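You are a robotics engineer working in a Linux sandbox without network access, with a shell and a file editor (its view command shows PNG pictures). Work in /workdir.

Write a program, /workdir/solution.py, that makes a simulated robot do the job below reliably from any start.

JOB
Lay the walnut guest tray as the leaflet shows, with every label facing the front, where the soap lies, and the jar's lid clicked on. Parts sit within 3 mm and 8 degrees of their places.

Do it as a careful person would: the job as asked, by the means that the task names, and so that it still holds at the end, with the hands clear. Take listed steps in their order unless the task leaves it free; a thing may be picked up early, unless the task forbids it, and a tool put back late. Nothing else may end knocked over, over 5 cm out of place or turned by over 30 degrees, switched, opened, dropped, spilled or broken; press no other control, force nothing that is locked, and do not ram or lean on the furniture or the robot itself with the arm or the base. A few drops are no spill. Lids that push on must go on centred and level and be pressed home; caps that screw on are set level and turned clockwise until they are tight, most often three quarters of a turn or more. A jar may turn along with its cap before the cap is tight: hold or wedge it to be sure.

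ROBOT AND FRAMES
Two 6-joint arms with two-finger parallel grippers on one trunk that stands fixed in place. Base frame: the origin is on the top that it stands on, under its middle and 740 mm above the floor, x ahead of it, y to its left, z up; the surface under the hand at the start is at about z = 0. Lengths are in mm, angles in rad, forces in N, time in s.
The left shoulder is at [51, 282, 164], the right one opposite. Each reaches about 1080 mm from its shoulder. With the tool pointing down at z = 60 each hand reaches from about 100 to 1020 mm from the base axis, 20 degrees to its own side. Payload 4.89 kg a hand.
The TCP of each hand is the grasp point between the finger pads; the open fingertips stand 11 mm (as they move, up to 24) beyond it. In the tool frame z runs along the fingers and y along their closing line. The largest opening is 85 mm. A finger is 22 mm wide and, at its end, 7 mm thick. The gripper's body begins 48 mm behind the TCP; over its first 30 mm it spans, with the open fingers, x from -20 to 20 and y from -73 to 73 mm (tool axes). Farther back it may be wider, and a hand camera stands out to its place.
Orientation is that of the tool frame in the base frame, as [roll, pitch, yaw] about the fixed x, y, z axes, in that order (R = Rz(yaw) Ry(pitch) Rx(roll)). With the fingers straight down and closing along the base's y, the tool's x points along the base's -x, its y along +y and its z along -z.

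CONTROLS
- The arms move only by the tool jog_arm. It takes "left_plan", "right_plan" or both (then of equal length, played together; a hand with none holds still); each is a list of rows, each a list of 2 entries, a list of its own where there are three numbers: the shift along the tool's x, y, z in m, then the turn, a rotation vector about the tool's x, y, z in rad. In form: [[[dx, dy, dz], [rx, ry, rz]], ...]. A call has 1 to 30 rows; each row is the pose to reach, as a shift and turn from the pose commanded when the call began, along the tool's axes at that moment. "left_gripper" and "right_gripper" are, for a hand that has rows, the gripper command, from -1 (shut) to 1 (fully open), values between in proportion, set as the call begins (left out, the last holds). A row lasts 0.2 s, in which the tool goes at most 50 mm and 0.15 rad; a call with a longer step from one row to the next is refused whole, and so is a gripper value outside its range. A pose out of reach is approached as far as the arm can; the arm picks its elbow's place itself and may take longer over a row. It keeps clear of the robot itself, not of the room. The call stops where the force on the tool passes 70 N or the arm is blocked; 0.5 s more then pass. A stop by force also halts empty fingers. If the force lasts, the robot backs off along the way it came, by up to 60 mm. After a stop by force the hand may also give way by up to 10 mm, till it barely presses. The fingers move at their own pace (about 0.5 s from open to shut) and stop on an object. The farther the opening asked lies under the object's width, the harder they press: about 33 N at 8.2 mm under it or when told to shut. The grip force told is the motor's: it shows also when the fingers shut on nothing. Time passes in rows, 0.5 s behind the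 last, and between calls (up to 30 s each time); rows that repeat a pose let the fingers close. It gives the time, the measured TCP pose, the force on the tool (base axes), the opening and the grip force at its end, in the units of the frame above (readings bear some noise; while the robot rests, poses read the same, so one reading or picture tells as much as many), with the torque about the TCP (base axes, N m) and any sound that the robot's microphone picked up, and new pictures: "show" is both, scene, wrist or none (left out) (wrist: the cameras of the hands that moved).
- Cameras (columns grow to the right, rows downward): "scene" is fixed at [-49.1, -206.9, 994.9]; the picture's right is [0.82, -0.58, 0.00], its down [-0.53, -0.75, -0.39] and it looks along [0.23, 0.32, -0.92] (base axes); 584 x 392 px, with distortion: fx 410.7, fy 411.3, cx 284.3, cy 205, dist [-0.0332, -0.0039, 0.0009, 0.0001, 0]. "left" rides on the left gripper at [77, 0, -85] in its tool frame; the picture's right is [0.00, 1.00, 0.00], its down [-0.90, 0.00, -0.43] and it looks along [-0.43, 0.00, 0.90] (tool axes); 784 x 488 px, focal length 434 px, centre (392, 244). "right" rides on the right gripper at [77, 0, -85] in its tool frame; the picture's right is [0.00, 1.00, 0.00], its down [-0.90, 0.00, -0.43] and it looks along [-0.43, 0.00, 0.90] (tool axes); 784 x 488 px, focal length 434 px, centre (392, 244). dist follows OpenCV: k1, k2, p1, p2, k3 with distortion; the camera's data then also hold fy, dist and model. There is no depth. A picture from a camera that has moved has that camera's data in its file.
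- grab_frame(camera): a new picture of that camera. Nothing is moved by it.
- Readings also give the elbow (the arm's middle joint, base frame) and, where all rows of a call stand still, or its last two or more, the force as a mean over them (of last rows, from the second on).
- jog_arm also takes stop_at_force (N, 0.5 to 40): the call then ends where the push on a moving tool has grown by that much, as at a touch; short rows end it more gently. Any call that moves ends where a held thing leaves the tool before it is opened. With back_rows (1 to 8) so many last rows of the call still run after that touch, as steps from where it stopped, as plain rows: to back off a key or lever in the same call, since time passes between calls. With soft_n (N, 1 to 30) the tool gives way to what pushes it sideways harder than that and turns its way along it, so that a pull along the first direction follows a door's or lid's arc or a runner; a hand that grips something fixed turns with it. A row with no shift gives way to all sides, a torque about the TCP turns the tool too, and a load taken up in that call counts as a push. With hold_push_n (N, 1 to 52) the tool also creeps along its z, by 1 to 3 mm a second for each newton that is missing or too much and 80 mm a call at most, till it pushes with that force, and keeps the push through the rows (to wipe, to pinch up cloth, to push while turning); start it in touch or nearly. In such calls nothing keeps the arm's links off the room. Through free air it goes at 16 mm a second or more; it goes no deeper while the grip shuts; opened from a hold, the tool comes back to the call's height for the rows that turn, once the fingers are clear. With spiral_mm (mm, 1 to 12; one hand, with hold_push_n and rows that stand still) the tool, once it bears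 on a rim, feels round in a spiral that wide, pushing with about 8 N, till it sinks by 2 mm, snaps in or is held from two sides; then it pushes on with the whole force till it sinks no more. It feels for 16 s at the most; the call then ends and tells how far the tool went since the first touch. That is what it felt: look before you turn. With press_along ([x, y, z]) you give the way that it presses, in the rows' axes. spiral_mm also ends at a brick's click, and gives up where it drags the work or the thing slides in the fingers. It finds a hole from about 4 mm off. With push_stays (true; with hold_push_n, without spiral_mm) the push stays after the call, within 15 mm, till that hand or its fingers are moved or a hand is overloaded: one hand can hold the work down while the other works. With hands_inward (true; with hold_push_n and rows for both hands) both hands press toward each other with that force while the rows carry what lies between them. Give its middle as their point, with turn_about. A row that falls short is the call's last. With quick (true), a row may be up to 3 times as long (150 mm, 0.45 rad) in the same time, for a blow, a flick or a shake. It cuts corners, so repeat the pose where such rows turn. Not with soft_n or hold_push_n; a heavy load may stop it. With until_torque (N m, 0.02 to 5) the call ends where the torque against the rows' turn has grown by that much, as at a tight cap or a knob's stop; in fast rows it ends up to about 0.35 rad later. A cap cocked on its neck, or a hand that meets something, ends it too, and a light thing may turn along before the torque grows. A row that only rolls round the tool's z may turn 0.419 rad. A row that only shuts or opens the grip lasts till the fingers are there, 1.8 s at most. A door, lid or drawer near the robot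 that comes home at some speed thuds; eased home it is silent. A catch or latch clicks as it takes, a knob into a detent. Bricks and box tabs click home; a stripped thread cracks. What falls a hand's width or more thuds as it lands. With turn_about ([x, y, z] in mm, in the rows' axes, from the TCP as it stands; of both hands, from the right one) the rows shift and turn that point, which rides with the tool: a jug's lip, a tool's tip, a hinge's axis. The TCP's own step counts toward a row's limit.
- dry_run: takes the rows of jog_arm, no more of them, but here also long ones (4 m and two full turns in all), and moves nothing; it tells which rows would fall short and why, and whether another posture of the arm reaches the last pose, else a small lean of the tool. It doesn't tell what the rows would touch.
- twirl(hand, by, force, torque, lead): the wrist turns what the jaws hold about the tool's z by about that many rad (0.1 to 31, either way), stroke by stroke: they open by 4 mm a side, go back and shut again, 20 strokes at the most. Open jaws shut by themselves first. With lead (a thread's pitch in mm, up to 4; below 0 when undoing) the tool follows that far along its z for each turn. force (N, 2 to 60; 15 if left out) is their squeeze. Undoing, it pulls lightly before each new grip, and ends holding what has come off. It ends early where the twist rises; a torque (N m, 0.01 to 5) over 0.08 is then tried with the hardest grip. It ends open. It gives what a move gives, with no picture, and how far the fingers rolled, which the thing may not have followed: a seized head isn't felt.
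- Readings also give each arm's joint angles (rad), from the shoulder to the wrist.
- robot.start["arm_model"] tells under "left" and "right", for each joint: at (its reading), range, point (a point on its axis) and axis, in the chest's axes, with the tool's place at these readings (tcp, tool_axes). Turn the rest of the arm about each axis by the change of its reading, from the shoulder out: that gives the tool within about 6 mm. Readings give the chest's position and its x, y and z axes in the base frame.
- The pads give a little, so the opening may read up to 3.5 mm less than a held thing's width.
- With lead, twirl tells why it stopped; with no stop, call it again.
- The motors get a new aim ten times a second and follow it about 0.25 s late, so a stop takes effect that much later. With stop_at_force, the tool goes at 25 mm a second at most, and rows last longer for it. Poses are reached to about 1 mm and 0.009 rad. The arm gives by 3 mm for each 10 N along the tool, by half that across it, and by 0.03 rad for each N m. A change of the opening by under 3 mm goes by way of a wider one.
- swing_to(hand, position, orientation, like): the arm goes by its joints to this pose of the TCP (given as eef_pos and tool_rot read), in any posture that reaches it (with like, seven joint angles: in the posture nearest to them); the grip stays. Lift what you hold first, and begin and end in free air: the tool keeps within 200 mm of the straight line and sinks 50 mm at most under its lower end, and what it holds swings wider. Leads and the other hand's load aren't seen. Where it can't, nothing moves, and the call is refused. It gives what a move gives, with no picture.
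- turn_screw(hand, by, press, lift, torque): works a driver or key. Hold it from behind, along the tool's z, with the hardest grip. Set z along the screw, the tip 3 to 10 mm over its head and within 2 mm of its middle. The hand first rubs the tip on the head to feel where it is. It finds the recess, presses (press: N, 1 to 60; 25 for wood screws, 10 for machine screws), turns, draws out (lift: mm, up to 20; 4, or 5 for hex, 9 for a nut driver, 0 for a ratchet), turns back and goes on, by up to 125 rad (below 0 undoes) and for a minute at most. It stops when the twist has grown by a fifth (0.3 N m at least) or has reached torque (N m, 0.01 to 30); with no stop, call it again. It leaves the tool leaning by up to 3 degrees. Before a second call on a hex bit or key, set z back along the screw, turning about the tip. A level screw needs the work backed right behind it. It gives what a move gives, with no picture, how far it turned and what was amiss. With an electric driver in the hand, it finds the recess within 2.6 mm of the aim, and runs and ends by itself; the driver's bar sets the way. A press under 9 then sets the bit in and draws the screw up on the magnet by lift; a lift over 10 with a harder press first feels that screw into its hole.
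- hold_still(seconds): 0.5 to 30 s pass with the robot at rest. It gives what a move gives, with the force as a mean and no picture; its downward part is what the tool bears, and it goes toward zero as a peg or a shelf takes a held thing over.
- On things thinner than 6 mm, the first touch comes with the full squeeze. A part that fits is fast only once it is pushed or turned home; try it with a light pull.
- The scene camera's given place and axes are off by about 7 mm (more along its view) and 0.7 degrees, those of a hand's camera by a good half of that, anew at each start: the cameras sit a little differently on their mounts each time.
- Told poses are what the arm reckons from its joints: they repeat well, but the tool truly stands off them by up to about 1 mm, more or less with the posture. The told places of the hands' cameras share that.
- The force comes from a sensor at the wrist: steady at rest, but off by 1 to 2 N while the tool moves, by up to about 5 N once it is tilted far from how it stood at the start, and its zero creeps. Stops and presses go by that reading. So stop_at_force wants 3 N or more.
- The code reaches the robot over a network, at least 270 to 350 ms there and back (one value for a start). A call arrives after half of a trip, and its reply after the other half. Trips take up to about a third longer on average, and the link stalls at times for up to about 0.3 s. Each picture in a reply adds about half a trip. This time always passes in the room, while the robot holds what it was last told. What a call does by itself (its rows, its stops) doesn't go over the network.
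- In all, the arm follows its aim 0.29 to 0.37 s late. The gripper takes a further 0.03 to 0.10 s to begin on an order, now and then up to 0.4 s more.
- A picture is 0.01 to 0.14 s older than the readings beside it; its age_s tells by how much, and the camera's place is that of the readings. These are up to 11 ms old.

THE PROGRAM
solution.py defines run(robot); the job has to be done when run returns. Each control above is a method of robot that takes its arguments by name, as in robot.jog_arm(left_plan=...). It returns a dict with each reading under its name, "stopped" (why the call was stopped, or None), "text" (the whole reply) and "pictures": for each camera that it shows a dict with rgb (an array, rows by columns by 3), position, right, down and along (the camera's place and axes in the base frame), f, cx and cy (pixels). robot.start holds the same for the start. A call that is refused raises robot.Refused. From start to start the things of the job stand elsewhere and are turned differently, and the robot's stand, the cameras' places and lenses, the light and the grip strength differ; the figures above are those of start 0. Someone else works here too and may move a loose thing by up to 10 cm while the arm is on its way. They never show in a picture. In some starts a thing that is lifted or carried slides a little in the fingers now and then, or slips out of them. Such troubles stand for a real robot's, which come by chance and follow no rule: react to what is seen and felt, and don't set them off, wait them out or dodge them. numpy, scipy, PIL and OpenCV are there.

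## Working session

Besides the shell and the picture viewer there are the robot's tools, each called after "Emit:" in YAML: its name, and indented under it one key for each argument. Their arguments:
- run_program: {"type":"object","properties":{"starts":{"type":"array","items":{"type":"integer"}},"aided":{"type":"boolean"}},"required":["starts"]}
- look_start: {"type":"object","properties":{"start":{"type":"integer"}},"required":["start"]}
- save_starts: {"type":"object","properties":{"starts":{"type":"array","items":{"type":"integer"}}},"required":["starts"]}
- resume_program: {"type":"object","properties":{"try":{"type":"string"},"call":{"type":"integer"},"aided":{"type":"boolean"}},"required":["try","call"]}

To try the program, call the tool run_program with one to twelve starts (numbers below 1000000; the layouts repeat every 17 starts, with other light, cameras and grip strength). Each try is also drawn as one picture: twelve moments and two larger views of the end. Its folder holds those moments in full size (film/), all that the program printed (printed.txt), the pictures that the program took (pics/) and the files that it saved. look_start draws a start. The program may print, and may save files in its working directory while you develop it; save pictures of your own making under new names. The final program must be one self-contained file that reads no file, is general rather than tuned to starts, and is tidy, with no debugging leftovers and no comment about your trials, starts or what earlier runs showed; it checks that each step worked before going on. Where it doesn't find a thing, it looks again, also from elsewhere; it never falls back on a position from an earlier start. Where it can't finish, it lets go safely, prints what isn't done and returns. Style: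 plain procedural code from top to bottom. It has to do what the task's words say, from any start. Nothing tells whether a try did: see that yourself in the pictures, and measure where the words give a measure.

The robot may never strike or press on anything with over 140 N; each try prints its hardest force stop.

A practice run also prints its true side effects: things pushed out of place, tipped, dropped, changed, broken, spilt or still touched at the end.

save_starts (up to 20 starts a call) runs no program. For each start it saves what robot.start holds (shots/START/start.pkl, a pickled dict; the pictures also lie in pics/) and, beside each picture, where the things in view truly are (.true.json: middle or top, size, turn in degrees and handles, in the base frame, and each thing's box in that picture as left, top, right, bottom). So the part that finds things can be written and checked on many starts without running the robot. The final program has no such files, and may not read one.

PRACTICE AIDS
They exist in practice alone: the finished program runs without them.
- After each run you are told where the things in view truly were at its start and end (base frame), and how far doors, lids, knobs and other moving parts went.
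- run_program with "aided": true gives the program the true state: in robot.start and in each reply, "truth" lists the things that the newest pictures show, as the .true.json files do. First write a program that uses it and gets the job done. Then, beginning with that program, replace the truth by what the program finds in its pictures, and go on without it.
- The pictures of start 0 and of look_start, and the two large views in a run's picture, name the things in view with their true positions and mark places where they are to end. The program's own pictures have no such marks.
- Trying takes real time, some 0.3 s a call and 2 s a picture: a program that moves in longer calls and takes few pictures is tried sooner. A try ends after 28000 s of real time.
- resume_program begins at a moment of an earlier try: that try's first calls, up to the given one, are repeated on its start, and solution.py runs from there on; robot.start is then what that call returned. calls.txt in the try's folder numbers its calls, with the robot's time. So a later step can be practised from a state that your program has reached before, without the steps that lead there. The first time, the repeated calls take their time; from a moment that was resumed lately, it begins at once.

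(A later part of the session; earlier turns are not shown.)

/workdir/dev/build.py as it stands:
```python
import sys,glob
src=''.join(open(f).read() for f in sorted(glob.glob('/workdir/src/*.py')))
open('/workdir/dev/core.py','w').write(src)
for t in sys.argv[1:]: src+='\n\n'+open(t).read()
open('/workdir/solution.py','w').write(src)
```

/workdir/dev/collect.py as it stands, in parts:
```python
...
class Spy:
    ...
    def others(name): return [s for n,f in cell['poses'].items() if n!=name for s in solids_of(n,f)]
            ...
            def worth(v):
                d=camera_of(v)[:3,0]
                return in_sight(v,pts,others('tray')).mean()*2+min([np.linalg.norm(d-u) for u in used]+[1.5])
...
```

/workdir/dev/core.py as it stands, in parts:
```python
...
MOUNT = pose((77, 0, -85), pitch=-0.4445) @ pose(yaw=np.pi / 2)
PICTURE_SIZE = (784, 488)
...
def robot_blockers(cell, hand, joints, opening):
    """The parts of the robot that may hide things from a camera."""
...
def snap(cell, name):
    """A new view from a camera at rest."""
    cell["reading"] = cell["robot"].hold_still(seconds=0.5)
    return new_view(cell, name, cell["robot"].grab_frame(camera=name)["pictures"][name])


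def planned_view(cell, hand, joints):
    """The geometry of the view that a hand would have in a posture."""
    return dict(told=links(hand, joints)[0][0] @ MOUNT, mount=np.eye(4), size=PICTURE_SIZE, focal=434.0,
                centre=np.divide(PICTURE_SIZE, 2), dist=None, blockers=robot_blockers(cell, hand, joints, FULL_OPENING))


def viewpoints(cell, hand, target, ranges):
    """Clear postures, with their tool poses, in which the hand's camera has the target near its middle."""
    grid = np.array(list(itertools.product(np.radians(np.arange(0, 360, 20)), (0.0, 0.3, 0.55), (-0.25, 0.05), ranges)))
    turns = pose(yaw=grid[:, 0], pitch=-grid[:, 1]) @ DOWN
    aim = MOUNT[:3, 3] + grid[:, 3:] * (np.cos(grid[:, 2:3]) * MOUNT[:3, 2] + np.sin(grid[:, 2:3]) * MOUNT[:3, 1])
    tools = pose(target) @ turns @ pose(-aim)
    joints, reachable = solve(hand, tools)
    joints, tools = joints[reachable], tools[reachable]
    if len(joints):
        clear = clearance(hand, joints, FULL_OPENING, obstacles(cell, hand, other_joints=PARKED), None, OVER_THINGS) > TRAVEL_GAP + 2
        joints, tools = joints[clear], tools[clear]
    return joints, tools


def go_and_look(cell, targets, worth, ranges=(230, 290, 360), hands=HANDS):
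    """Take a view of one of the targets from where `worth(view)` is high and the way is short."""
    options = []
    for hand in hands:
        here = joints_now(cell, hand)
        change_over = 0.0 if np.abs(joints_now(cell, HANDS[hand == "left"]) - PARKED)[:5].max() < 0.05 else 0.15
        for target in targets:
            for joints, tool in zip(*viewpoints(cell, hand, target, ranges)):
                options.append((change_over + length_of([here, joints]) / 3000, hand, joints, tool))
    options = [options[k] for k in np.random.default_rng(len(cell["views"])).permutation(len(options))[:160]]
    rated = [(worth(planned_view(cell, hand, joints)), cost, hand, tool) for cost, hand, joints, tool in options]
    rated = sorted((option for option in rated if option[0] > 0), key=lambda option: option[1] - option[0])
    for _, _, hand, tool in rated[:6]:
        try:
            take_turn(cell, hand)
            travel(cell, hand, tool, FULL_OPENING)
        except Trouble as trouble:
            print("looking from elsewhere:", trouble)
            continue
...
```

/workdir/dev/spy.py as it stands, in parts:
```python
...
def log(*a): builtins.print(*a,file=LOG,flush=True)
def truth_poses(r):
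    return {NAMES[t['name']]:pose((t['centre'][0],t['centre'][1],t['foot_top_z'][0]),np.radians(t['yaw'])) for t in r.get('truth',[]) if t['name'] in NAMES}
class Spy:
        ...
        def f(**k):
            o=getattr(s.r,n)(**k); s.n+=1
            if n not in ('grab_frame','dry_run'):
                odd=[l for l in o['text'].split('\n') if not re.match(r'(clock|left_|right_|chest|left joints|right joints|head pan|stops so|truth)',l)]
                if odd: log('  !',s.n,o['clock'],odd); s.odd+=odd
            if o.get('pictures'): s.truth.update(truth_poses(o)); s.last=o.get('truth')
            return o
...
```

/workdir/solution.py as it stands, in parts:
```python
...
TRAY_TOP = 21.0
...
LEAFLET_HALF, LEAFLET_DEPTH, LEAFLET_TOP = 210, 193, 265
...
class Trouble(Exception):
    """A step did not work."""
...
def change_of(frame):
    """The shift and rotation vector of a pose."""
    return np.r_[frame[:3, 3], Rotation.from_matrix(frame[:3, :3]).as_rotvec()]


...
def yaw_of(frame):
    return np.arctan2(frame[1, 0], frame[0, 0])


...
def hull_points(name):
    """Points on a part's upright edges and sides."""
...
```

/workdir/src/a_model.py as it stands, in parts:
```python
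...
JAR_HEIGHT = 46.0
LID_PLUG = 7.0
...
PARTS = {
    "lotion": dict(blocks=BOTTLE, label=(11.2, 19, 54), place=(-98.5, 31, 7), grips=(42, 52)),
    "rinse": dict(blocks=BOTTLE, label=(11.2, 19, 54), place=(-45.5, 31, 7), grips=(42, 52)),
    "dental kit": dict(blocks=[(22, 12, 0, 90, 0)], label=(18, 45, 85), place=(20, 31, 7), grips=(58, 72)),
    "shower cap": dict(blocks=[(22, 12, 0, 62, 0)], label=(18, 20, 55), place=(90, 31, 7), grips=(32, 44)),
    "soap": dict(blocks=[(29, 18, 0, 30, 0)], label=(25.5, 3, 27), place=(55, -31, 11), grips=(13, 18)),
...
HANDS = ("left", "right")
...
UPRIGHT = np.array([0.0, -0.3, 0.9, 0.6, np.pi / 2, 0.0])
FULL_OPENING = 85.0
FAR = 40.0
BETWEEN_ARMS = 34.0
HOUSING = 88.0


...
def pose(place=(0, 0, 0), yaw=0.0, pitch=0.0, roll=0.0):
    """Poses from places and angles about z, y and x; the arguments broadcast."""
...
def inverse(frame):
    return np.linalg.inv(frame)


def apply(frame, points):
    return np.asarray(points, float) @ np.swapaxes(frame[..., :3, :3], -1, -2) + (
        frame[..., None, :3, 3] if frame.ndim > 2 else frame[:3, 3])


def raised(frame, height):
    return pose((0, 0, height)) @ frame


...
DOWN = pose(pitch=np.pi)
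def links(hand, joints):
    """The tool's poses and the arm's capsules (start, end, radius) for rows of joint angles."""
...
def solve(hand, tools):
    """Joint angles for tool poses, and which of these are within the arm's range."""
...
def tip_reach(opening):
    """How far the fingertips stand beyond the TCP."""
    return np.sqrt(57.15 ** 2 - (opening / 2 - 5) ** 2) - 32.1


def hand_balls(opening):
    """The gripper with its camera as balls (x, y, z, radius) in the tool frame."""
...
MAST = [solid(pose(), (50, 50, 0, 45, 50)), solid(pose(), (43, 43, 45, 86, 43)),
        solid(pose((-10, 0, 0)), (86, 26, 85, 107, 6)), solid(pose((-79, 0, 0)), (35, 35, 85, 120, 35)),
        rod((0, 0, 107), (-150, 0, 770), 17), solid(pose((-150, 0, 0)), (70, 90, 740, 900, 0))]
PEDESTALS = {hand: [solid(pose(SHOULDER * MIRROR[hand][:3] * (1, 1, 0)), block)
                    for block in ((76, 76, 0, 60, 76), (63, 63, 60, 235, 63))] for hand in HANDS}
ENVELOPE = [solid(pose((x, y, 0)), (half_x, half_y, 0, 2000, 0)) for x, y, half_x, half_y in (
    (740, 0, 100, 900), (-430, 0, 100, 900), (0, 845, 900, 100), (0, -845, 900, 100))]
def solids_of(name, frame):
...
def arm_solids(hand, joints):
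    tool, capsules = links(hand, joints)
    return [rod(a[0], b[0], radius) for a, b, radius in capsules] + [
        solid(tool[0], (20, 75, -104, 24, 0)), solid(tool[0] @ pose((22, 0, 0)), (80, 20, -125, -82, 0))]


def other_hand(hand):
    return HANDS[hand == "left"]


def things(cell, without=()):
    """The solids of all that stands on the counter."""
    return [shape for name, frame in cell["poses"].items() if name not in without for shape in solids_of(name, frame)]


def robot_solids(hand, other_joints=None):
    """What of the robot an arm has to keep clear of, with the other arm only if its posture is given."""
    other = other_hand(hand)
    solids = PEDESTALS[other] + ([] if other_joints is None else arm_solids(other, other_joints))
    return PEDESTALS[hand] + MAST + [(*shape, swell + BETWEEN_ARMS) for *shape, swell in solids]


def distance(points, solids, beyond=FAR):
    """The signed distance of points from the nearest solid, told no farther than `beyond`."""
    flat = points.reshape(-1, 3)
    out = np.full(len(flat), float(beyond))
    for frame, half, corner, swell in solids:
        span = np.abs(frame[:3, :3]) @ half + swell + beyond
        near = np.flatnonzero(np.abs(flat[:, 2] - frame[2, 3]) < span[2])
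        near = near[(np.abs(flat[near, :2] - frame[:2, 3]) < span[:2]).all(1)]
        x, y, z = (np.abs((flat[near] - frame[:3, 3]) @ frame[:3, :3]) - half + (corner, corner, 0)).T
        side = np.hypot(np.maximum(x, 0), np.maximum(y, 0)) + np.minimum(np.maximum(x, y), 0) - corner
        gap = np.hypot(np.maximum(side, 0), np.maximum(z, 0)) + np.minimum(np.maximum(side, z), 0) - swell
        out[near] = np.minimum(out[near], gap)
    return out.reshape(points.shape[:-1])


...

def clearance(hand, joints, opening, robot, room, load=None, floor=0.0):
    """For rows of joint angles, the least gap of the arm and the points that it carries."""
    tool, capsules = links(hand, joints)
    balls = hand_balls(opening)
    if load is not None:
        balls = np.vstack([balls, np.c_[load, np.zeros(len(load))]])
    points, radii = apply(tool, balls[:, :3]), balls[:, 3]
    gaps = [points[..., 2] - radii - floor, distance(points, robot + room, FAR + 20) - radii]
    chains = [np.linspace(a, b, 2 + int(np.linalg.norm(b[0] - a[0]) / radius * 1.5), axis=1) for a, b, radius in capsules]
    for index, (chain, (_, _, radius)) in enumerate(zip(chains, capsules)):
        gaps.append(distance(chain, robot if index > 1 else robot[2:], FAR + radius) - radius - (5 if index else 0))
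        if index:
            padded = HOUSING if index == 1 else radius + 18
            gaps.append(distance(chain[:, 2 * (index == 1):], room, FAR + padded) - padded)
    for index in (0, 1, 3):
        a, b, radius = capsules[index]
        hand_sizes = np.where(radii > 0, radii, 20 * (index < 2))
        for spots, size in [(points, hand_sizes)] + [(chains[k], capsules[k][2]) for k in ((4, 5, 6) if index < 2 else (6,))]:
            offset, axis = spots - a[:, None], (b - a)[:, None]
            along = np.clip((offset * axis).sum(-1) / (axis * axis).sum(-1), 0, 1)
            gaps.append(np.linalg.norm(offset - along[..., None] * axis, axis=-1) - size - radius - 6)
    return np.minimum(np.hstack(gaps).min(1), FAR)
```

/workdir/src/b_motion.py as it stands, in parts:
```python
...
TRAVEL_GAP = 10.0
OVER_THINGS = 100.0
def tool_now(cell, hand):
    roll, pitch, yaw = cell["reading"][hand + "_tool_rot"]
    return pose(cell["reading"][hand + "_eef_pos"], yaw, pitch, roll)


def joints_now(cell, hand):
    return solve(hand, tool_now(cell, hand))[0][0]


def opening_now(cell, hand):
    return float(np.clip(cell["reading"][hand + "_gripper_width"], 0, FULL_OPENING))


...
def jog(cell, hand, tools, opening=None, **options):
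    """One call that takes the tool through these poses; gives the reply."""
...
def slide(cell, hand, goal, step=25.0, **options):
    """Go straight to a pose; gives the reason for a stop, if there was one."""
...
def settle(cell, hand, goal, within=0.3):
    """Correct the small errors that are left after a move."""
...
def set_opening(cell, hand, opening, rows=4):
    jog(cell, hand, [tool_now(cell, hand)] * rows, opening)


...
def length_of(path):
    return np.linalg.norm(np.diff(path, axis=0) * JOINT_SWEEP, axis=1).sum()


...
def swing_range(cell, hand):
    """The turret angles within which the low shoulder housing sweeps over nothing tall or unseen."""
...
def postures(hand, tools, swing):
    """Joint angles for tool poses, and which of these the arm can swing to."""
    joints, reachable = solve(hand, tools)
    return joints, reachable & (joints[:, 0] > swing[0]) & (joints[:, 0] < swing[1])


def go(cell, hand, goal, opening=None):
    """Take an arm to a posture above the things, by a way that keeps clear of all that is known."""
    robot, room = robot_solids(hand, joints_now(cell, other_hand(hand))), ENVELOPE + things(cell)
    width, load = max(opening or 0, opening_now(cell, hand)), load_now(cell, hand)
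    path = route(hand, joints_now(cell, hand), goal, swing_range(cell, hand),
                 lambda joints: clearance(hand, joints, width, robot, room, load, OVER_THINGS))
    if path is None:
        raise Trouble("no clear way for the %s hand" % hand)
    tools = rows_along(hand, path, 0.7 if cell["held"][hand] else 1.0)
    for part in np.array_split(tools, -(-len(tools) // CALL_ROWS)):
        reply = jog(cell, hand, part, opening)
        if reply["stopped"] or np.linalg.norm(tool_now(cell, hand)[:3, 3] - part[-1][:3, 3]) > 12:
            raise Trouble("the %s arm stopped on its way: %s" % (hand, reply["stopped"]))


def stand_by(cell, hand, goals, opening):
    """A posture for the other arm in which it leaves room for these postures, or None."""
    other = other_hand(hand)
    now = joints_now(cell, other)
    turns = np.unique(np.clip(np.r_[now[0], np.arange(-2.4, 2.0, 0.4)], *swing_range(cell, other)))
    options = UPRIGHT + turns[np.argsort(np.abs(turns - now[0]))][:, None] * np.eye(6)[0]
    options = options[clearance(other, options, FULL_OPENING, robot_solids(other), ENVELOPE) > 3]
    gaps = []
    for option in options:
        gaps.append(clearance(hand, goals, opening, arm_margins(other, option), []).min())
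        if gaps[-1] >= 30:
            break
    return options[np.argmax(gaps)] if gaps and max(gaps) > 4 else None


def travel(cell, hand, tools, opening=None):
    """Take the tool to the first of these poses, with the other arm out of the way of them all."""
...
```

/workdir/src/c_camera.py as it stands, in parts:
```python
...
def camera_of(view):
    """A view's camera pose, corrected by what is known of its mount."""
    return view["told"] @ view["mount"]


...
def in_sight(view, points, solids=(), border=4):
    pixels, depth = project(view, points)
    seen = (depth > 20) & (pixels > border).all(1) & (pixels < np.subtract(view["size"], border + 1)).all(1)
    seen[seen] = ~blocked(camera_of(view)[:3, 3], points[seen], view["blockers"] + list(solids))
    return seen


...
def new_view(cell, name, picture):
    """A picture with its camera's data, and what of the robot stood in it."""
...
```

```bash
cd /workdir; python3 - <<'E'
a=open('src/a_model.py').read()
i=a.index("def robot_solids"); j=a.index("def distance")
a=a[:i]+a[j:]
i=a.index("def clearance")
a=a[:i]+'''def arm_balls(hand, joints, opening, load=None):
    """An arm with its hand and load as balls: centres for each posture, radii and link numbers."""
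    tool, capsules = links(hand, joints)
    centres = [np.linspace(a, b, 2 + int(np.linalg.norm(b[0] - a[0]) / radius * 1.5), axis=1) for a, b, radius in capsules]
    radii = [np.full(chain.shape[1], radius) for chain, (_, _, radius) in zip(centres, capsules)]
    balls, load = hand_balls(opening), np.zeros((0, 3)) if load is None else load
    centres += [apply(tool, balls[:, :3]), apply(tool, load)]
    radii += [balls[:, 3], np.zeros(len(load))]
    return np.hstack(centres), np.hstack(radii), np.repeat(np.arange(9), [len(sizes) for sizes in radii])


def gap_between_arms(hand, balls, other_joints):
    centres, radii, _ = balls
    return (distance(centres, arm_solids(other_hand(hand), other_joints), 130) - radii).min(1) - BETWEEN_ARMS


def clearance(hand, joints, opening, room, load=None, floor=0.0, other_joints=None):
    """For each posture, the least gap to the room, the robot itself and, if it is given, the other arm."""
    balls = centres, radii, link = arm_balls(hand, joints, opening, load)
    over_counter = (link > 1) | (np.cumsum(link == 1) > 2)
    gaps = [np.full((len(centres), 1), FAR)]
    for solids, chosen, padding in (
            (room, over_counter, ROOM_PADDING[link]), (MAST, link >= 0, 5 * (link < 7)),
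            (PEDESTALS[hand], link > 1, 5 * (link < 7)), (PEDESTALS[other_hand(hand)], link > 1, BETWEEN_ARMS)):
        sizes = (radii + padding)[chosen]
        gaps.append(distance(centres[:, chosen], solids, FAR + sizes.max()) - sizes)
    gaps.append((centres[..., 2] - radii)[:, link > 6] - floor)
    capsules = links(hand, joints)[1]
    for index, first in ((0, 4), (1, 4), (3, 6)):
        a, b, radius = capsules[index]
        offset, axis = centres[:, link >= first] - a[:, None], (b - a)[:, None]
        along = np.clip((offset * axis).sum(-1) / (axis * axis).sum(-1), 0, 1)
        sizes = np.where(link == 8, ROOM_PADDING[max(index, 1)], radii)[link >= first]
        gaps.append(np.linalg.norm(offset - along[..., None] * axis, axis=-1) - sizes - radius - 6)
    if other_joints is not None:
        gaps.append(gap_between_arms(hand, balls, other_joints)[:, None])
    return np.hstack(gaps).min(1)
'''
a=a.replace("HOUSING = 88.0","HOUSING = 88.0\nROOM_PADDING = np.array([28, 38, 18, 18, 18, 18, 18, 0, 0.0])")
open('src/a_model.py','w').write(a)

b=open('src/b_motion.py').read()
b=b.replace('''    robot, room = robot_solids(hand, joints_now(cell, other_hand(hand))), ENVELOPE + things(cell)
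''','''    room, other_joints = ENVELOPE + things(cell), joints_now(cell, other_hand(hand))
''').replace("clearance(hand, joints, width, robot, room, load, OVER_THINGS))","clearance(hand, joints, width, room, load, OVER_THINGS, other_joints))")
b=b.replace('''    options = options[clearance(other, options, FULL_OPENING, robot_solids(other), ENVELOPE) > 3]
    gaps = []
    for option in options:
        gaps.append(clearance(hand, goals, opening, arm_margins(other, option), []).min())
''','''    options = options[clearance(other, options, FULL_OPENING, ENVELOPE) > 3]
    balls, gaps = arm_balls(hand, goals, opening), []
    for option in options:
        gaps.append(gap_between_arms(hand, balls, option).min())
''')
open('src/b_motion.py','w').write(b)

c=open('src/c_camera.py').read()
i=c.index("def viewpoints")
c=c[:i]+'''def viewpoints(cell, hand, target, ranges):
    """Clear postures in which the hand's camera has the target near its middle."""
    grid = np.array(list(itertools.product(np.radians(np.arange(0, 360, 20)), (-0.3, 0.0, 0.3, 0.55), (-0.25, 0.05), ranges)))
    turns = pose(yaw=grid[:, 0], pitch=-grid[:, 1]) @ DOWN
    aim = MOUNT[:3, 3] + grid[:, 3:] * (np.cos(grid[:, 2:3]) * MOUNT[:3, 2] + np.sin(grid[:, 2:3]) * MOUNT[:3, 1])
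    joints, reachable = postures(hand, pose(target) @ turns @ pose(-aim), swing_range(cell, hand))
    return clear_postures(cell, hand, joints[reachable])


def clear_postures(cell, hand, joints):
    if len(joints):
        joints = joints[clearance(hand, joints, FULL_OPENING, ENVELOPE + things(cell), None, OVER_THINGS) > TRAVEL_GAP + 2]
    return [(hand, row) for row in joints]


def go_and_look(cell, options, worth):
    """Take a view in one of the (hand, posture) options, where `worth(view)` is high and the way is short."""
    rated = []
    for index in np.random.default_rng(len(cell["views"])).permutation(len(options))[:160]:
        hand, joints = options[index]
        value = worth(planned_view(cell, hand, joints))
        if value > 0:
            rated.append((length_of([joints_now(cell, hand), joints]) / 3000 - value, hand, joints))
    for _, hand, joints in sorted(rated, key=lambda option: option[0])[:8]:
        try:
            travel(cell, hand, links(hand, joints)[0], FULL_OPENING)
        except Trouble as trouble:
            print("looking from elsewhere:", trouble)
            continue
        return snap(cell, hand)
    return None
'''
c=c.replace('''    return dict(told=links(hand, joints)[0][0] @ MOUNT, mount=np.eye(4), size=PICTURE_SIZE, focal=434.0,
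                centre=np.divide(PICTURE_SIZE, 2), dist=None, blockers=robot_blockers(cell, hand, joints, FULL_OPENING))''','''    return dict(told=links(hand, joints)[0][0] @ MOUNT, mount=np.eye(4), size=PICTURE_SIZE, focal=434.0,
                centre=np.divide(PICTURE_SIZE, 2), dist=None, blockers=robot_blockers(cell, hand, joints, FULL_OPENING))''')
open('src/c_camera.py','w').write(c)
E
cat > src/f_plan.py <<'E'


# ---------------------------------------------------------------------------------- choosing grips

TILTS = (0.0, 0.3, -0.3, 0.55, -0.55, 0.8, -0.8)
FINGER_PLAY = 13.0
HOVER = OVER_THINGS + 16
GRIP_GAP = 2.0


def is_round(name):
    half_x, _, _, _, corner = PARTS[name]["blocks"][0]
    return corner == half_x


def grips(name):
    """The ways to hold a part: tool poses in its frame, the widths held, and (yaw, tilt, height of the tips)."""
    half_x, half_y = PARTS[name]["blocks"][0][:2]
    yaws = np.arange(0, 2 * np.pi, np.pi / (8 if is_round(name) else 2))
    tilts = TILTS[:3] if name == "lid" else TILTS
    ways = np.array(list(itertools.product(yaws, tilts, PARTS[name]["grips"])))
    yaw, tilt, height = ways.T
    widths = 2 * np.where(np.abs(np.cos(yaw)) > 0.5, half_y, half_x)
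    upward = np.eye(3)[2]
    pads = (height + 11 * np.abs(np.sin(tilt)) + 8 * np.cos(tilt))[:, None] * upward
    return pose(pads, yaw, tilt) @ DOWN @ pose((8 - tip_reach(widths))[:, None] * upward), widths, ways


def hover_over(tool, frame):
    """The tool's pose, raised until a part that stands at `frame` would clear all others."""
    return raised(tool, HOVER - min(frame[2, 3], 12))


def grip_gaps(cell, hand, name, frame):
    """For each grip of a part at `frame`, the least gap on the way down to it; -1 where there is no way."""
    in_part, widths, _ = grips(name)
    tools = frame @ in_part
    levels = np.stack([raised(tools, height) for height in (0, 15, 35, 65)] + [hover_over(tools, frame)], 1)
    joints, reachable = postures(hand, levels, swing_range(cell, hand))
    joints, reachable = joints.reshape(len(tools), -1, 6), reachable.reshape(len(tools), -1).all(1)
    reachable &= np.ptp(joints[..., 5], axis=1) < 1
    room, gaps = ENVELOPE + things(cell, [name]), np.full(len(tools), -1.0)
    for width in np.unique(widths[reachable]):
        chosen = reachable & (widths == width)
        around = clearance(hand, joints[chosen].reshape(-1, 6), width + FINGER_PLAY, room).reshape(chosen.sum(), -1)
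        balls = hand_balls(width + FINGER_PLAY)
        own = distance(apply(tools[chosen], balls[:, :3]), solids_of(name, frame)) - balls[:, 3]
        gaps[chosen] = np.where(own.min(1) > 3, (around - (0, 0, 2, 4, 8)).min(1), -1)
    return gaps


def column(tool, frame):
    """Tool poses from the hover down to a grip."""
    return np.array([hover_over(tool, frame), raised(tool, 40), tool])


def room_at(cell, hand, tool, frame, width):
    """Whether the other arm can make way for a grip."""
    return stand_by(cell, hand, solve(hand, column(tool, frame))[0], width + FINGER_PLAY) is not None


def plan_move(cell, name, goal):
    """The best hand and grip to take a part from where it stands to the goal, or None."""
    start = cell["poses"][name]
    in_part, widths, ways = grips(name)
    options = []
    for hand in HANDS:
        at_start, at_goal = grip_gaps(cell, hand, name, start), grip_gaps(cell, hand, name, goal)
        for first, second in itertools.product(np.flatnonzero(at_start > GRIP_GAP), np.flatnonzero(at_goal > GRIP_GAP)):
            if first == second or (is_round(name) and (ways[first, 1:] == ways[second, 1:]).all()):
                cost = 3 / at_start[first] + 3 / at_goal[second] + 2 * ways[first, 1] ** 2 + ways[first, 2] / 100
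                options.append((cost, hand, first, second))
    for cost, hand, first, second in sorted(options)[:60]:
        if (room_at(cell, hand, start @ in_part[first], start, widths[first])
                and room_at(cell, hand, goal @ in_part[second], goal, widths[first])):
            return dict(hand=hand, grip=in_part[first], width=widths[first], cost=cost, way=ways[first],
                        goal=goal @ in_part[second] @ inverse(in_part[first]))
    return None
E
cat > tmp/plan0.py <<'E'
import sys; sys.path.insert(0,'dev')
from core import *
import pickle,json,glob,time
np.set_printoptions(suppress=True,precision=2,linewidth=170)
NAMES={'walnut guest tray':'tray','body lotion bottle':'lotion','mouth rinse bottle':'rinse','dental kit carton':'dental kit','shower cap carton':'shower cap','wrapped face soap':'soap','cotton pad jar':'jar','bamboo jar lid':'lid','guest tray leaflet':'leaflet','white supply tray':'supply'}
def load(s):
    st=pickle.load(open(f'shots/{s}/start.pkl','rb'))
    d={}
    for x in glob.glob(f'shots/{s}/pics/*.true.json'):
        for t in json.load(open(x))['things']: d[NAMES[t['name']]]=pose((*t['centre'][:2],t['foot_top_z'][0]),np.radians(t['yaw']))
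    if s==5: d['rinse']=pose((175,367,0),.3)
    if s==3: d['dental kit']=pose((220,400,0),.3)
    return dict(reading=st,poses=d,unseen=np.zeros((0,3)),held=dict(left=None,right=None))
if __name__=='__main__':
  for s in range(17):
    cell=load(s); out=[]; t=time.time()
    for n in PARTS:
        if n not in cell['poses']: out.append(n+'?'); continue
        goal=cell['poses']['tray']@pose(PARTS[n]['place'])
        p=plan_move(cell,n,goal)
        out.append(n[:3]+':'+('NONE' if p is None else f"{p['hand'][0]}{p['way'][1]:+.1f}/{p['cost']:.1f}"))
        cell['poses'][n]=goal
    print(s,*out,round(time.time()-t,1))
E
python3 dev/build.py && python3 tmp/plan0.py
```

```text
0 lot:r+0.0/0.6 rin:r+0.0/0.6 den:r+0.0/0.8 sho:l+0.0/0.6 soa:NONE jar:r+0.0/0.6 lid:l+0.0/0.8 1.6
1 lot:r-0.3/0.8 rin:l+0.0/0.7 den:l+0.0/0.8 sho:l+0.0/0.6 soa:NONE jar:r+0.0/0.6 lid:r+0.0/0.6 1.5
2 lot:l+0.0/0.6 rin:r+0.0/0.6 den:l+0.0/0.8 sho:l+0.0/0.6 soa:NONE jar:r+0.0/0.5 lid:r+0.0/0.6 1.5
3 lot:r+0.3/0.9 rin:l+0.0/0.6 den:l-0.3/1.0 sho:l+0.0/0.6 soa:NONE jar:r+0.0/0.5 lid:l+0.0/0.6 1.6
4 lot:r+0.0/0.6 rin:r+0.0/0.6 den:l+0.0/0.8 sho:l+0.0/0.6 soa:l-0.3/1.2 jar:l+0.0/0.6 lid:r+0.0/0.7 1.8
5 lot:l+0.0/0.6 rin:NONE den:l+0.0/0.8 sho:l+0.0/0.6 soa:r+0.0/0.7 jar:r+0.0/0.5 lid:r+0.0/0.6 1.6
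6 lot:r+0.0/0.7 rin:r+0.0/0.6 den:l+0.0/0.8 sho:r+0.0/0.6 soa:NONE jar:r+0.0/0.5 lid:l+0.0/0.6 1.6
7 lot:r-0.3/0.8 rin:r-0.3/1.7 den:r+0.3/1.5 sho:l+0.0/0.6 soa:NONE jar:r+0.0/0.6 lid:r+0.0/0.6 1.5
8 lot:l+0.0/0.6 rin:r+0.0/0.6 den:l+0.0/0.8 sho:l+0.0/0.6 soa:NONE jar:r+0.0/0.5 lid:l+0.0/0.6 1.7
9 lot:l+0.0/0.6 rin:r+0.0/0.6 den:r+0.0/0.8 sho:r+0.0/0.6 soa:NONE jar:l+0.3/0.7 lid:l+0.0/0.6 1.5
10 lot:l+0.0/0.8 rin:r+0.0/0.6 den:l+0.0/0.8 sho:l+0.0/0.6 soa:NONE jar:r+0.0/0.6 lid:r+0.0/0.6 1.6
11 lot:r+0.0/0.6 rin:r+0.0/0.6 den:r-0.3/1.1 sho:l+0.3/0.8 soa:r-0.3/0.8 jar:r+0.0/0.6 lid:l-0.3/0.9 1.6
12 lot:r+0.0/0.6 rin:r+0.0/0.7 den:l+0.0/0.8 sho:l-0.3/0.8 soa:l+0.0/0.7 jar:l+0.0/0.5 lid:r+0.0/0.6 1.6
13 lot:l+0.0/0.6 rin:r+0.3/0.9 den:l+0.0/0.8 sho:l+0.0/0.6 soa:NONE jar:r+0.0/0.5 lid:r+0.0/0.6 1.6
14 lot:r+0.0/0.7 rin:r+0.0/0.6 den:l+0.0/0.8 sho:l+0.0/0.6 soa:NONE jar:r+0.0/0.5 lid:r+0.0/0.6 1.6
15 lot:NONE rin:l+0.0/0.7 den:l+0.0/0.8 sho:l+0.0/0.6 soap? jar:l+0.3/0.7 lid:l+0.0/0.6 1.3
16 lot:r+0.0/0.7 rin:r+0.0/0.6 den:r+0.0/1.1 sho:l+0.8/2.9 soap? jar:r+0.0/0.5 lid:l+0.0/0.6 1.3
```

```bash
cd /workdir; cat > src/f_plan.py <<'E'


# ---------------------------------------------------------------------------------- choosing grips

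TILTS = (0.0, 0.3, -0.3, 0.55, -0.55, 0.8, -0.8)
FINGER_PLAY = 13.0
HOVER = OVER_THINGS + 16
GRIP_GAP = 2.0


def is_round(name):
    half_x, _, _, _, corner = PARTS[name]["blocks"][0]
    return corner == half_x


def place_of(cell, name):
    """Where a part belongs."""
    if name == "lid":
        return raised(cell["poses"]["jar"], JAR_HEIGHT - LID_PLUG)
    return cell["poses"]["tray"] @ pose(PARTS[name]["place"])


def grips(name):
    """The ways to hold a part: tool poses in its frame, the widths held, and (yaw, tilt, height of the tips)."""
    half_x, half_y = PARTS[name]["blocks"][0][:2]
    yaws = np.arange(0, 2 * np.pi, np.pi / (8 if is_round(name) else 2))
    tilts = TILTS[:3] if name == "lid" else TILTS
    ways = np.array(list(itertools.product(yaws, tilts, PARTS[name]["grips"])))
    yaw, tilt, height = ways.T
    widths = 2 * np.where(np.abs(np.cos(yaw)) > 0.5, half_y, half_x)
    upward = np.eye(3)[2]
    pads = (height + 11 * np.abs(np.sin(tilt)) + 8 * np.cos(tilt))[:, None] * upward
    return pose(pads, yaw, tilt) @ DOWN @ pose((8 - tip_reach(widths))[:, None] * upward), widths, ways


def column(tools, frame):
    """Tool poses from a hover, in which a part that stood at `frame` clears all others, down to the grip."""
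    hover = HOVER - min(frame[2, 3], 12)
    return np.stack([raised(tools, height) for height in (hover, 65, 35, 15, 0)], -3)


def grip_gaps(cell, hand, name, frame, in_part, widths):
    """For grips of a part at `frame`, the least gap on the way down to each; -1 where there is no way."""
    tools = frame @ in_part
    joints, reachable = postures(hand, column(tools, frame), swing_range(cell, hand))
    joints, reachable = joints.reshape(len(tools), -1, 6), reachable.reshape(len(tools), -1).all(1)
    reachable &= np.ptp(joints[..., 5], axis=1) < 1
    room, gaps = ENVELOPE + things(cell, [name]), np.full(len(tools), -1.0)
    for width in np.unique(widths[reachable]):
        chosen = reachable & (widths == width)
        around = clearance(hand, joints[chosen].reshape(-1, 6), width + FINGER_PLAY, room).reshape(chosen.sum(), -1)
        balls = hand_balls(width + FINGER_PLAY)
        own = distance(apply(tools[chosen], balls[:, :3]), solids_of(name, frame)) - balls[:, 3]
        gaps[chosen] = np.where(own.min(1) > 3, (around - (8, 4, 2, 0, 0)).min(1), -1)
    return gaps


def has_room(cell, hand, frame, grip, width):
    """Whether the other arm can make way for a grip."""
    return stand_by(cell, hand, solve(hand, column(frame @ grip, frame))[0], width + FINGER_PLAY) is not None


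def grip_table(cell, name, frame):
    """For each hand, the gaps of all grips of a part at `frame`."""
    return {hand: grip_gaps(cell, hand, name, frame, *grips(name)[:2]) for hand in HANDS}


def best_grip(cell, name, start, goal, at_start, at_goal):
    """The best hand and grip to take a part from start to goal, or None."""
    in_part, widths, ways = grips(name)
    options = []
    for hand in HANDS:
        for first, second in itertools.product(*(np.flatnonzero(table[hand] > GRIP_GAP) for table in (at_start, at_goal))):
            if first == second or (is_round(name) and (ways[first, 1:] == ways[second, 1:]).all()):
                cost = 3 / at_start[hand][first] + 3 / at_goal[hand][second] + 2 * ways[first, 1] ** 2 + ways[first, 2] / 100
                options.append((cost, hand, first, second))
    for cost, hand, first, second in sorted(options)[:40]:
        if has_room(cell, hand, start, in_part[first], widths[first]) and has_room(cell, hand, goal, in_part[second], widths[first]):
            return dict(hand=hand, grip=in_part[first], width=widths[first], cost=cost)
    return None


def free_spots(cell, name):
    """Poses on the open counter between the things, where a part can be set down for a new grip."""
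    x, y = np.mgrid[-60:400:15, -400:400:15].reshape(2, -1)
    spots = np.c_[x, y, np.full(len(x), 3.0)]
    outline = cv2.convexHull(np.array(cell["stood"], np.float32))
    spots = spots[[cv2.pointPolygonTest(outline, (float(x), float(y)), False) >= 0 for x, y, _ in spots]]
    solids = things(cell, [name]) + MAST + PEDESTALS["left"] + PEDESTALS["right"]
    low, high = distance(spots, solids, 70), distance(spots + (0, 0, 60), solids, 110)
    room = np.minimum(low + 40, high) * (low > np.hypot(*PARTS[name]["blocks"][0][:2]) + 8)
    chosen = []
    for index in np.argsort(-room)[:np.count_nonzero(room)]:
        if all(np.linalg.norm(spots[index] - spot) > 45 for spot in chosen):
            chosen.append(spots[index])
    return [pose((*spot[:2], 0), yaw) for spot in chosen[:8] for yaw in np.arange(0, 2 * np.pi, np.pi / 3)]


def plan_move(cell, name):
    """A hand and grip that take a part to its place, or else to a spot from which another grip does."""
    start, goal = cell["poses"][name], place_of(cell, name)
    at_start, at_goal = grip_table(cell, name, start), grip_table(cell, name, goal)
    plans = [best_grip(cell, name, start, goal, at_start, at_goal)]
    if plans[0] is not None and plans[0]["cost"] < 2.2:
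        return plans[0]
    for spot in free_spots(cell, name):
        at_spot = grip_table(cell, name, spot)
        first = best_grip(cell, name, start, spot, at_start, at_spot)
        second = first and best_grip(cell, name, spot, goal, at_spot, at_goal)
        if second:
            plans.append(dict(first, cost=first["cost"] + second["cost"] + 0.3, spot=spot))
        if len(plans) > 5:
            break
    return min(filter(None, plans), key=lambda plan: plan["cost"], default=None)
E
python3 - <<'E'
s=open('/workdir/tmp/plan0.py').read()
s=s.replace("return dict(reading=st,","return dict(stood=[f[:2,3] for f in d.values()],reading=st,")
s=s.replace("p=plan_move(cell,n,goal)","p=plan_move(cell,n)").replace("{p['way'][1]:+.1f}/{p['cost']:.1f}\"","{np.arccos(-p['grip'][2,2]-1e-9):.1f}/{p['cost']:.1f}{p['spot'][:2,3].astype(int) if 'spot' in p else ''}\"")
open('/workdir/tmp/plan0.py','w').write(s)
E
python3 dev/build.py && python3 tmp/plan0.py
```

```text
0 lot:r0.0/0.6 rin:r0.0/0.6 den:r0.0/0.8 sho:l0.0/0.6 soa:r0.3/1.8[-30 215] jar:r0.0/0.6 lid:l0.0/0.8 2.3
1 lot:r0.3/0.8 rin:l0.0/0.7 den:l0.0/0.8 sho:l0.0/0.6 soa:r0.3/1.6[285 -25] jar:r0.0/0.6 lid:r0.0/0.6 2.2
2 lot:l0.0/0.6 rin:r0.0/0.6 den:l0.0/0.8 sho:l0.0/0.6 soa:r0.0/1.4[390 335] jar:r0.0/0.5 lid:r0.0/0.6 2.1
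3 lot:r0.3/0.9 rin:l0.0/0.6 den:l0.3/1.0 sho:l0.0/0.6 soa:r0.0/1.4[360 230] jar:r0.0/0.5 lid:l0.0/0.6 2.4
4 lot:r0.0/0.6 rin:r0.0/0.6 den:l0.0/0.8 sho:l0.0/0.6 soa:l0.3/1.2 jar:l0.0/0.6 lid:r0.0/0.7 1.9
5 lot:l0.0/0.6 rin:l0.8/2.8[300 230] den:l0.0/0.8 sho:l0.0/0.6 soa:r0.0/0.7 jar:r0.0/0.5 lid:r0.0/0.6 2.2
6 lot:r0.0/0.7 rin:r0.0/0.6 den:l0.0/0.8 sho:r0.0/0.6 soa:r0.3/1.7[-45 200] jar:r0.0/0.5 lid:l0.0/0.6 2.0
7 lot:r0.3/0.8 rin:r0.3/1.7 den:r0.3/1.5 sho:l0.0/0.6 soa:r0.3/1.6[255 -70] jar:r0.0/0.6 lid:r0.0/0.6 2.1
8 lot:l0.0/0.6 rin:r0.0/0.6 den:l0.0/0.8 sho:l0.0/0.6 soa:r0.3/1.5[315 215] jar:r0.0/0.5 lid:l0.0/0.6 2.2
9 lot:l0.0/0.6 rin:r0.0/0.6 den:r0.0/0.8 sho:r0.0/0.6 soa:r0.3/1.5[360 245] jar:l0.3/0.7 lid:l0.0/0.6 2.0
10 lot:l0.0/0.8 rin:r0.0/0.6 den:l0.0/0.8 sho:l0.0/0.6 soa:r0.3/1.6[ 300 -100] jar:r0.0/0.6 lid:r0.0/0.6 2.2
11 lot:r0.0/0.6 rin:r0.0/0.6 den:r0.3/1.1 sho:l0.3/0.8 soa:r0.3/0.8 jar:r0.0/0.6 lid:l0.3/0.9 1.6
12 lot:r0.0/0.6 rin:r0.0/0.7 den:l0.0/0.8 sho:l0.3/0.8 soa:l0.0/0.7 jar:l0.0/0.5 lid:r0.0/0.6 1.6
13 lot:l0.0/0.6 rin:r0.3/0.9 den:l0.0/0.8 sho:l0.0/0.6 soa:r0.0/1.5[300 215] jar:r0.0/0.5 lid:r0.0/0.6 2.2
14 lot:r0.0/0.7 rin:r0.0/0.6 den:l0.0/0.8 sho:l0.0/0.6 soa:r0.3/1.5[300 230] jar:r0.0/0.5 lid:r0.0/0.6 2.2
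15 lot:l0.0/1.7[240  20] rin:l0.0/0.7 den:l0.0/0.8 sho:l0.0/0.6 soap? jar:l0.3/0.7 lid:l0.0/0.6 1.8
16 lot:r0.0/0.7 rin:r0.0/0.6 den:r0.0/1.1 sho:r0.3/1.9[-30 230] soap? jar:r0.0/0.5 lid:l0.0/0.6 1.7
```

```bash
cd /workdir; python3 - <<'E'
b=open('src/b_motion.py').read()
b=b.replace("room, load, OVER_THINGS, other_joints))","room, load, cell[\"floor\"], other_joints))")
open('src/b_motion.py','w').write(b)
c=open('src/c_camera.py').read()
c=c.replace("None, OVER_THINGS) > TRAVEL_GAP + 2]","None, cell[\"floor\"]) > TRAVEL_GAP + 2]")
c=c.replace('''def clear_postures(''','''def overlooks(cell, hand):
    """Clear postures in which the hand's camera is high above the counter."""
    low, high = np.clip(swing_range(cell, hand), -0.8, 1.9)
    joints = np.random.default_rng(len(cell["views"])).uniform(
        (low, -0.3, 0.9, -0.5, 0.9, -2.9), (max(low, high), 0.7, 1.9, 0.6, 2.25, 2.9), (200, 6))
    joints[:, 3] = joints[:, 1] + joints[:, 2] - joints[:, 3]
    return clear_postures(cell, hand, joints)


def clear_postures(''')
c=c.replace("        return snap(cell, hand)\n    return None","        return look(cell, hand)\n    return None")
open('src/c_camera.py','w').write(c)
E
cat > src/e_search.py <<'E'


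# ---------------------------------------------------------------------------------- searching

SIGHT_RANGE = 720.0


def counter_grid():
    x, y = np.mgrid[-130:480:25, -500:510:25].reshape(2, -1)
    return np.c_[x, y, np.full(len(x), 25.0)]


def covered(cell, view, points):
    """At which of these points a part would show in the view."""
    near = np.linalg.norm(points - camera_of(view)[:3, 3], axis=1) < SIGHT_RANGE
    return near & in_sight(view, points, things(cell, [name for name in cell["poses"] if name != "leaflet"]), 25)


def search(cell, names, near=None):
    """Look over the counter, first around `near`, until all these things are found."""
    points = counter_grid()
    points = points[distance(points, MAST + PEDESTALS["left"] + PEDESTALS["right"]) > 10]
    weights = np.ones(len(points)) if near is None else 0.02 + (np.linalg.norm(points[:, :2] - near[:2], axis=1) < 140)
    for _ in range(14):
        if all(name in cell["poses"] for name in names):
            break
        weights *= distance(points, things(cell, [name for name in cell["poses"] if name != "leaflet"])) > 10
        view = go_and_look(cell, overlooks(cell, "left") + overlooks(cell, "right"),
                           lambda view: 4 * weights[covered(cell, view, points)].sum() / weights.sum())
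        if view is not None:
            seen = covered(cell, view, points)
            weights[seen] *= 0.1
            cell["unseen"] = cell["unseen"][~covered(cell, view, cell["unseen"])]
        if "leaflet" in cell["poses"]:
            cell["floor"] = OVER_THINGS
    cell["unseen"] = cell["unseen"][:0]
    return all(name in cell["poses"] for name in names)
E
cat > dev/aided1.py <<'E'
def look(cell,name):
    v=snap(cell,name); R=cell['robot']
    v['truth']=R.last; v['held']=dict(cell['held']); v['tag']=cell.get('tag'); v['call']=R.n; v['known']=dict(cell['poses']); cell['views'].append(v)
    v['opening']=opening_now(cell,name) if name in HANDS else None
    held=[h[0] for h in cell['held'].values() if h]
    for n,f in truth_poses(dict(truth=R.last)).items():
        if n in held: continue
        old=cell['poses'].get(n)
        if old is not None:
            if n in('jar','lid'): f=pose(f[:3,3],yaw_of(old))
            d=change_of(inverse(old)@f)
            if np.linalg.norm(d[:3])>3 or abs(d[5])>.06: log('  MOVED',n,d,'call',R.n,cell.get('tag'))
        cell['poses'][n]=f
    for t in R.last:
        if t['tilt']>2 and NAMES.get(t['name']) in PARTS: log('  TILT',t['name'],t['tilt'],t['centre'],cell.get('tag'))
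    return v
def tr(cell,name):
    return [(t['centre'],t['yaw'],t['tilt'],t['foot_top_z']) for t in cell['robot'].last if NAMES.get(t['name'])==name]
def force(cell,hand): return np.array(cell['reading'][hand+'_contact_force'])
def pick(cell,name,plan):
    hand,grip,width=plan['hand'],plan['grip'],plan['width']; frame=cell['poses'][name]
    cell['tag']='hover '+name
    travel(cell,hand,column(frame@grip,frame),width+FINGER_PLAY)
    look(cell,hand)
    if np.linalg.norm(change_of(inverse(frame)@cell['poses'][name])*(1,1,1,50,50,50))>4: raise Trouble('moved')
    frame=cell['poses'][name]
    s=slide(cell,hand,raised(frame@grip,45),stop_at_force=8)
    cell['tag']='near '+name; look(cell,hand)
    if not s and np.linalg.norm(change_of(inverse(frame)@cell['poses'][name])*(1,1,1,50,50,50))>4: s='moved late'
    s=s or slide(cell,hand,frame@grip,stop_at_force=8)
    if s:
        slide(cell,hand,column(frame@grip,frame)[0]); raise Trouble('descent '+s)
    settle(cell,hand,frame@grip)
    set_opening(cell,hand,width-9,5)
    log('  grip',hand,width,opening_now(cell,hand),cell['reading'][hand+'_finger_force'],force(cell,hand))
    cell['held'][hand]=(name,inverse(tool_now(cell,hand))@frame); del cell['poses'][name]
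    cell['tag']='gripped '+name; look(cell,hand)
    s=slide(cell,hand,column(frame@grip,frame)[0])
    if s: raise Trouble('lift '+s)
def inhand(cell,hand):
    name,ih=cell['held'][hand]; f=tool_now(cell,hand)@ih; t=tr(cell,name)
    top=max(b[3] for b in PARTS[name]['blocks'])
    log('  inhand',cell['tag'],t, 'centre err',(np.array(t[0][0])-apply(f,[(0,0,top/2)])[0])@tool_now(cell,hand)[:3,:3] if t else None,opening_now(cell,hand))
def put(cell,name,plan):
    hand,width=plan['hand'],plan['width']; ih=cell['held'][hand][1]
    for _ in range(3):
        goal=plan['spot'] if 'spot' in plan else place_of(cell,name)
        yaws=np.arange(16)*np.pi/8 if is_round(name) else np.zeros(1)
        ins=pose(yaw=yaws)@inverse(ih)
        gaps=grip_gaps(cell,hand,name,goal,ins,np.full(len(ins),width))
        ok=[k for k in np.argsort(-gaps) if gaps[k]>1 and has_room(cell,hand,goal,ins[k],width)]
        if not ok: raise Trouble('cannot put')
        tool=goal@ins[ok[0]]
        travel(cell,hand,column(tool,goal))
        cell['tag']='over '+name; look(cell,hand); inhand(cell,hand)
        if 'spot' in plan or np.linalg.norm(change_of(inverse(goal)@place_of(cell,name))*(1,1,1,150,150,150))<2: break
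    rim=0 if 'spot' in plan else LID_PLUG if name=='lid' else TRAY_TOP-goal[2,3]
    s=slide(cell,hand,raised(tool,rim+4),stop_at_force=8); settle(cell,hand,raised(tool,rim+4))
    cell['tag']='rim '+name; look(cell,hand); inhand(cell,hand)
    s=slide(cell,hand,raised(tool,-6),2.0,stop_at_force=4)
    z=tool_now(cell,hand)[2,3]-tool[2,3]
    log('  down',s,round(z,1),'rim',rim,force(cell,hand))
    if 'spot' not in plan and z>rim-2.5:
        cell['tag']='stuck '+name; look(cell,hand)
        t0=tool_now(cell,hand)
        r=jog(cell,hand,[t0]*2,hold_push_n=8,spiral_mm=3,press_along=(t0[:3,:3].T@(0,0,-1)).tolist())
        log('  spiral',r['stopped'],tool_now(cell,hand)[:3,3]-tool[:3,3],force(cell,hand))
    if name=='lid':
        for push in (10,20,30,40):
            t0=tool_now(cell,hand)
            r=jog(cell,hand,[t0]*4,hold_push_n=push,press_along=(t0[:3,:3].T@(0,0,-1)).tolist())
            log('  press',push,tool_now(cell,hand)[:3,3]-tool[:3,3],force(cell,hand))
            if 'click' in r['text']: break
    cell['tag']='in '+name; look(cell,hand); inhand(cell,hand)
    cell['poses'][name]=tool_now(cell,hand)@ih; cell['held'][hand]=None
    set_opening(cell,hand,width+FINGER_PLAY-4)
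    slide(cell,hand,raised(tool_now(cell,hand),110))
    cell['tag']='left '+name; look(cell,hand)
    log('  put',name,tr(cell,name),change_of(inverse(cell['poses']['tray'])@cell['poses'][name]) if name in cell['poses'] else None)
def run(robot):
    robot=Spy(robot)
    cell=dict(robot=robot,reading=robot.start,poses={},held=dict(left=None,right=None),calibrated=set(),mounts={n:np.eye(4) for n in HANDS+('scene',)},views=[],floor=LEAFLET_TOP+20,unseen=counter_grid())
    try:
        for n in ('scene','left','right'):
            v=new_view(cell,n,robot.start['pictures'][n]); v.update(truth=robot.last,tag='start',held=dict(cell['held']),known={},call=0); cell['views'].append(v)
        for h in HANDS: go(cell,h,UPRIGHT+np.eye(6)[0]*joints_now(cell,h)[0])
        cell['tag']='search'
        log('found',search(cell,list(PARTS)+['tray','supply','leaflet']),len(cell['views']),sorted(cell['poses']))
        cell['floor']=OVER_THINGS
        cell['stood']=[f[:2,3] for f in cell['poses'].values()]
        def others(name): return things(cell,[name])
        for hand in HANDS:
            used=[]; cell['tag']='tray'
            for k in range(4):
                T=cell['poses']['tray']; pts=apply(T,list(itertools.product(np.linspace(-128,128,6),(-61,0,61),(21,))))
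                def worth(v):
                    d=camera_of(v)[:3,0]
                    return in_sight(v,pts,others('tray')).mean()*2+min([np.linalg.norm(d-u) for u in used]+[1.5])
                v=go_and_look(cell,viewpoints(cell,hand,T[:3,3]+(0,0,21),(200,250,310)),worth)
                if v: used.append(camera_of(v)[:3,0])
        for name in PARTS:
            T=cell['poses'][name]; pts=apply(T,hull_points(name)); cell['tag']='close '+name
            go_and_look(cell,[o for h in HANDS for o in viewpoints(cell,h,pts.mean(0),(220,280,350))],lambda v:in_sight(v,pts,others(name)).mean()*2+np.random.rand()*.3)
            for k in range(5):
                plan=plan_move(cell,name)
                log(name,cell['reading']['clock'],plan and (plan['hand'],round(plan['cost'],2),'spot' in plan))
                try: pick(cell,name,plan)
                except Trouble as t:
                    log('  TROUBLE',t)
                    if cell['held'][plan['hand']]: raise
                    continue
                put(cell,name,plan)
                if 'spot' not in plan: break
        print('done')
    except Exception as e:
        log(traceback.format_exc()); print('EXC',repr(e)[:150])
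        for h in HANDS: cell['tag']='after trouble'; look(cell,h); log([(t['name'],t['centre'],t['tilt']) for t in robot.last])
    pickle.dump(cell['views'],open('views.pkl','wb'))
E
python3 dev/build.py dev/spy.py dev/aided1.py; python3 -c "import ast;ast.parse(open('solution.py').read())"; df -h /workdir | tail -1
```

```text
/dev/vda        252G  1.7G   80G   3% /
```

Emit:
run_program:
  starts: [0]
  aided: true

```text
start 0: the program ran to its end; ended at 692 s after 341 calls; force stops 0; side effects: none; picture: runs/010_start0/film.png
truly, at the start (base frame, mm): walnut guest tray middle [152.0, -145.0, 11.0], turned -83.0 degrees; body lotion bottle middle [300.0, 330.0, 41.0], turned 166.0 degrees; mouth rinse bottle middle [315.0, -14.0, 41.0], turned -77.0 degrees; dental kit carton middle [-41.0, 235.0, 45.0], turned -16.0 degrees; shower cap carton middle [285.0, 152.0, 31.0], turned -109.0 degrees; wrapped face soap middle [124.0, 285.0, 19.0], turned -90.0 degrees; cotton pad jar middle [126.0, 180.0, 27.0], turned -90.0 degrees; bamboo jar lid middle [127.0, 74.0, 13.0], turned 79.0 degrees; guest tray leaflet middle [481.0, 19.0, 133.0], turned -92.0 degrees; white supply tray middle [160.0, 190.0, 7.0], turned -90.0 degrees
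truly, at the end (base frame, mm): walnut guest tray middle [150.0, -141.0, 11.0], turned -83.0 degrees; body lotion bottle middle [169.0, -40.0, 47.0], turned -83.0 degrees; mouth rinse bottle middle [176.0, -92.0, 47.0], turned -83.0 degrees; dental kit carton middle [182.0, -157.0, 51.0], turned -83.0 degrees; shower cap carton middle [192.0, -227.0, 37.0], turned -83.0 degrees; wrapped face soap middle [125.0, -201.0, 21.0], turned -83.0 degrees; cotton pad jar middle [113.0, -75.0, 29.0], turned 74.0 degrees; bamboo jar lid middle [113.0, -75.0, 54.0], turned -26.0 degrees; white supply tray middle [160.0, 190.0, 7.0], turned -90.0 degrees; guest tray leaflet middle [481.0, 19.0, 133.0], turned -92.0 degrees
done
```

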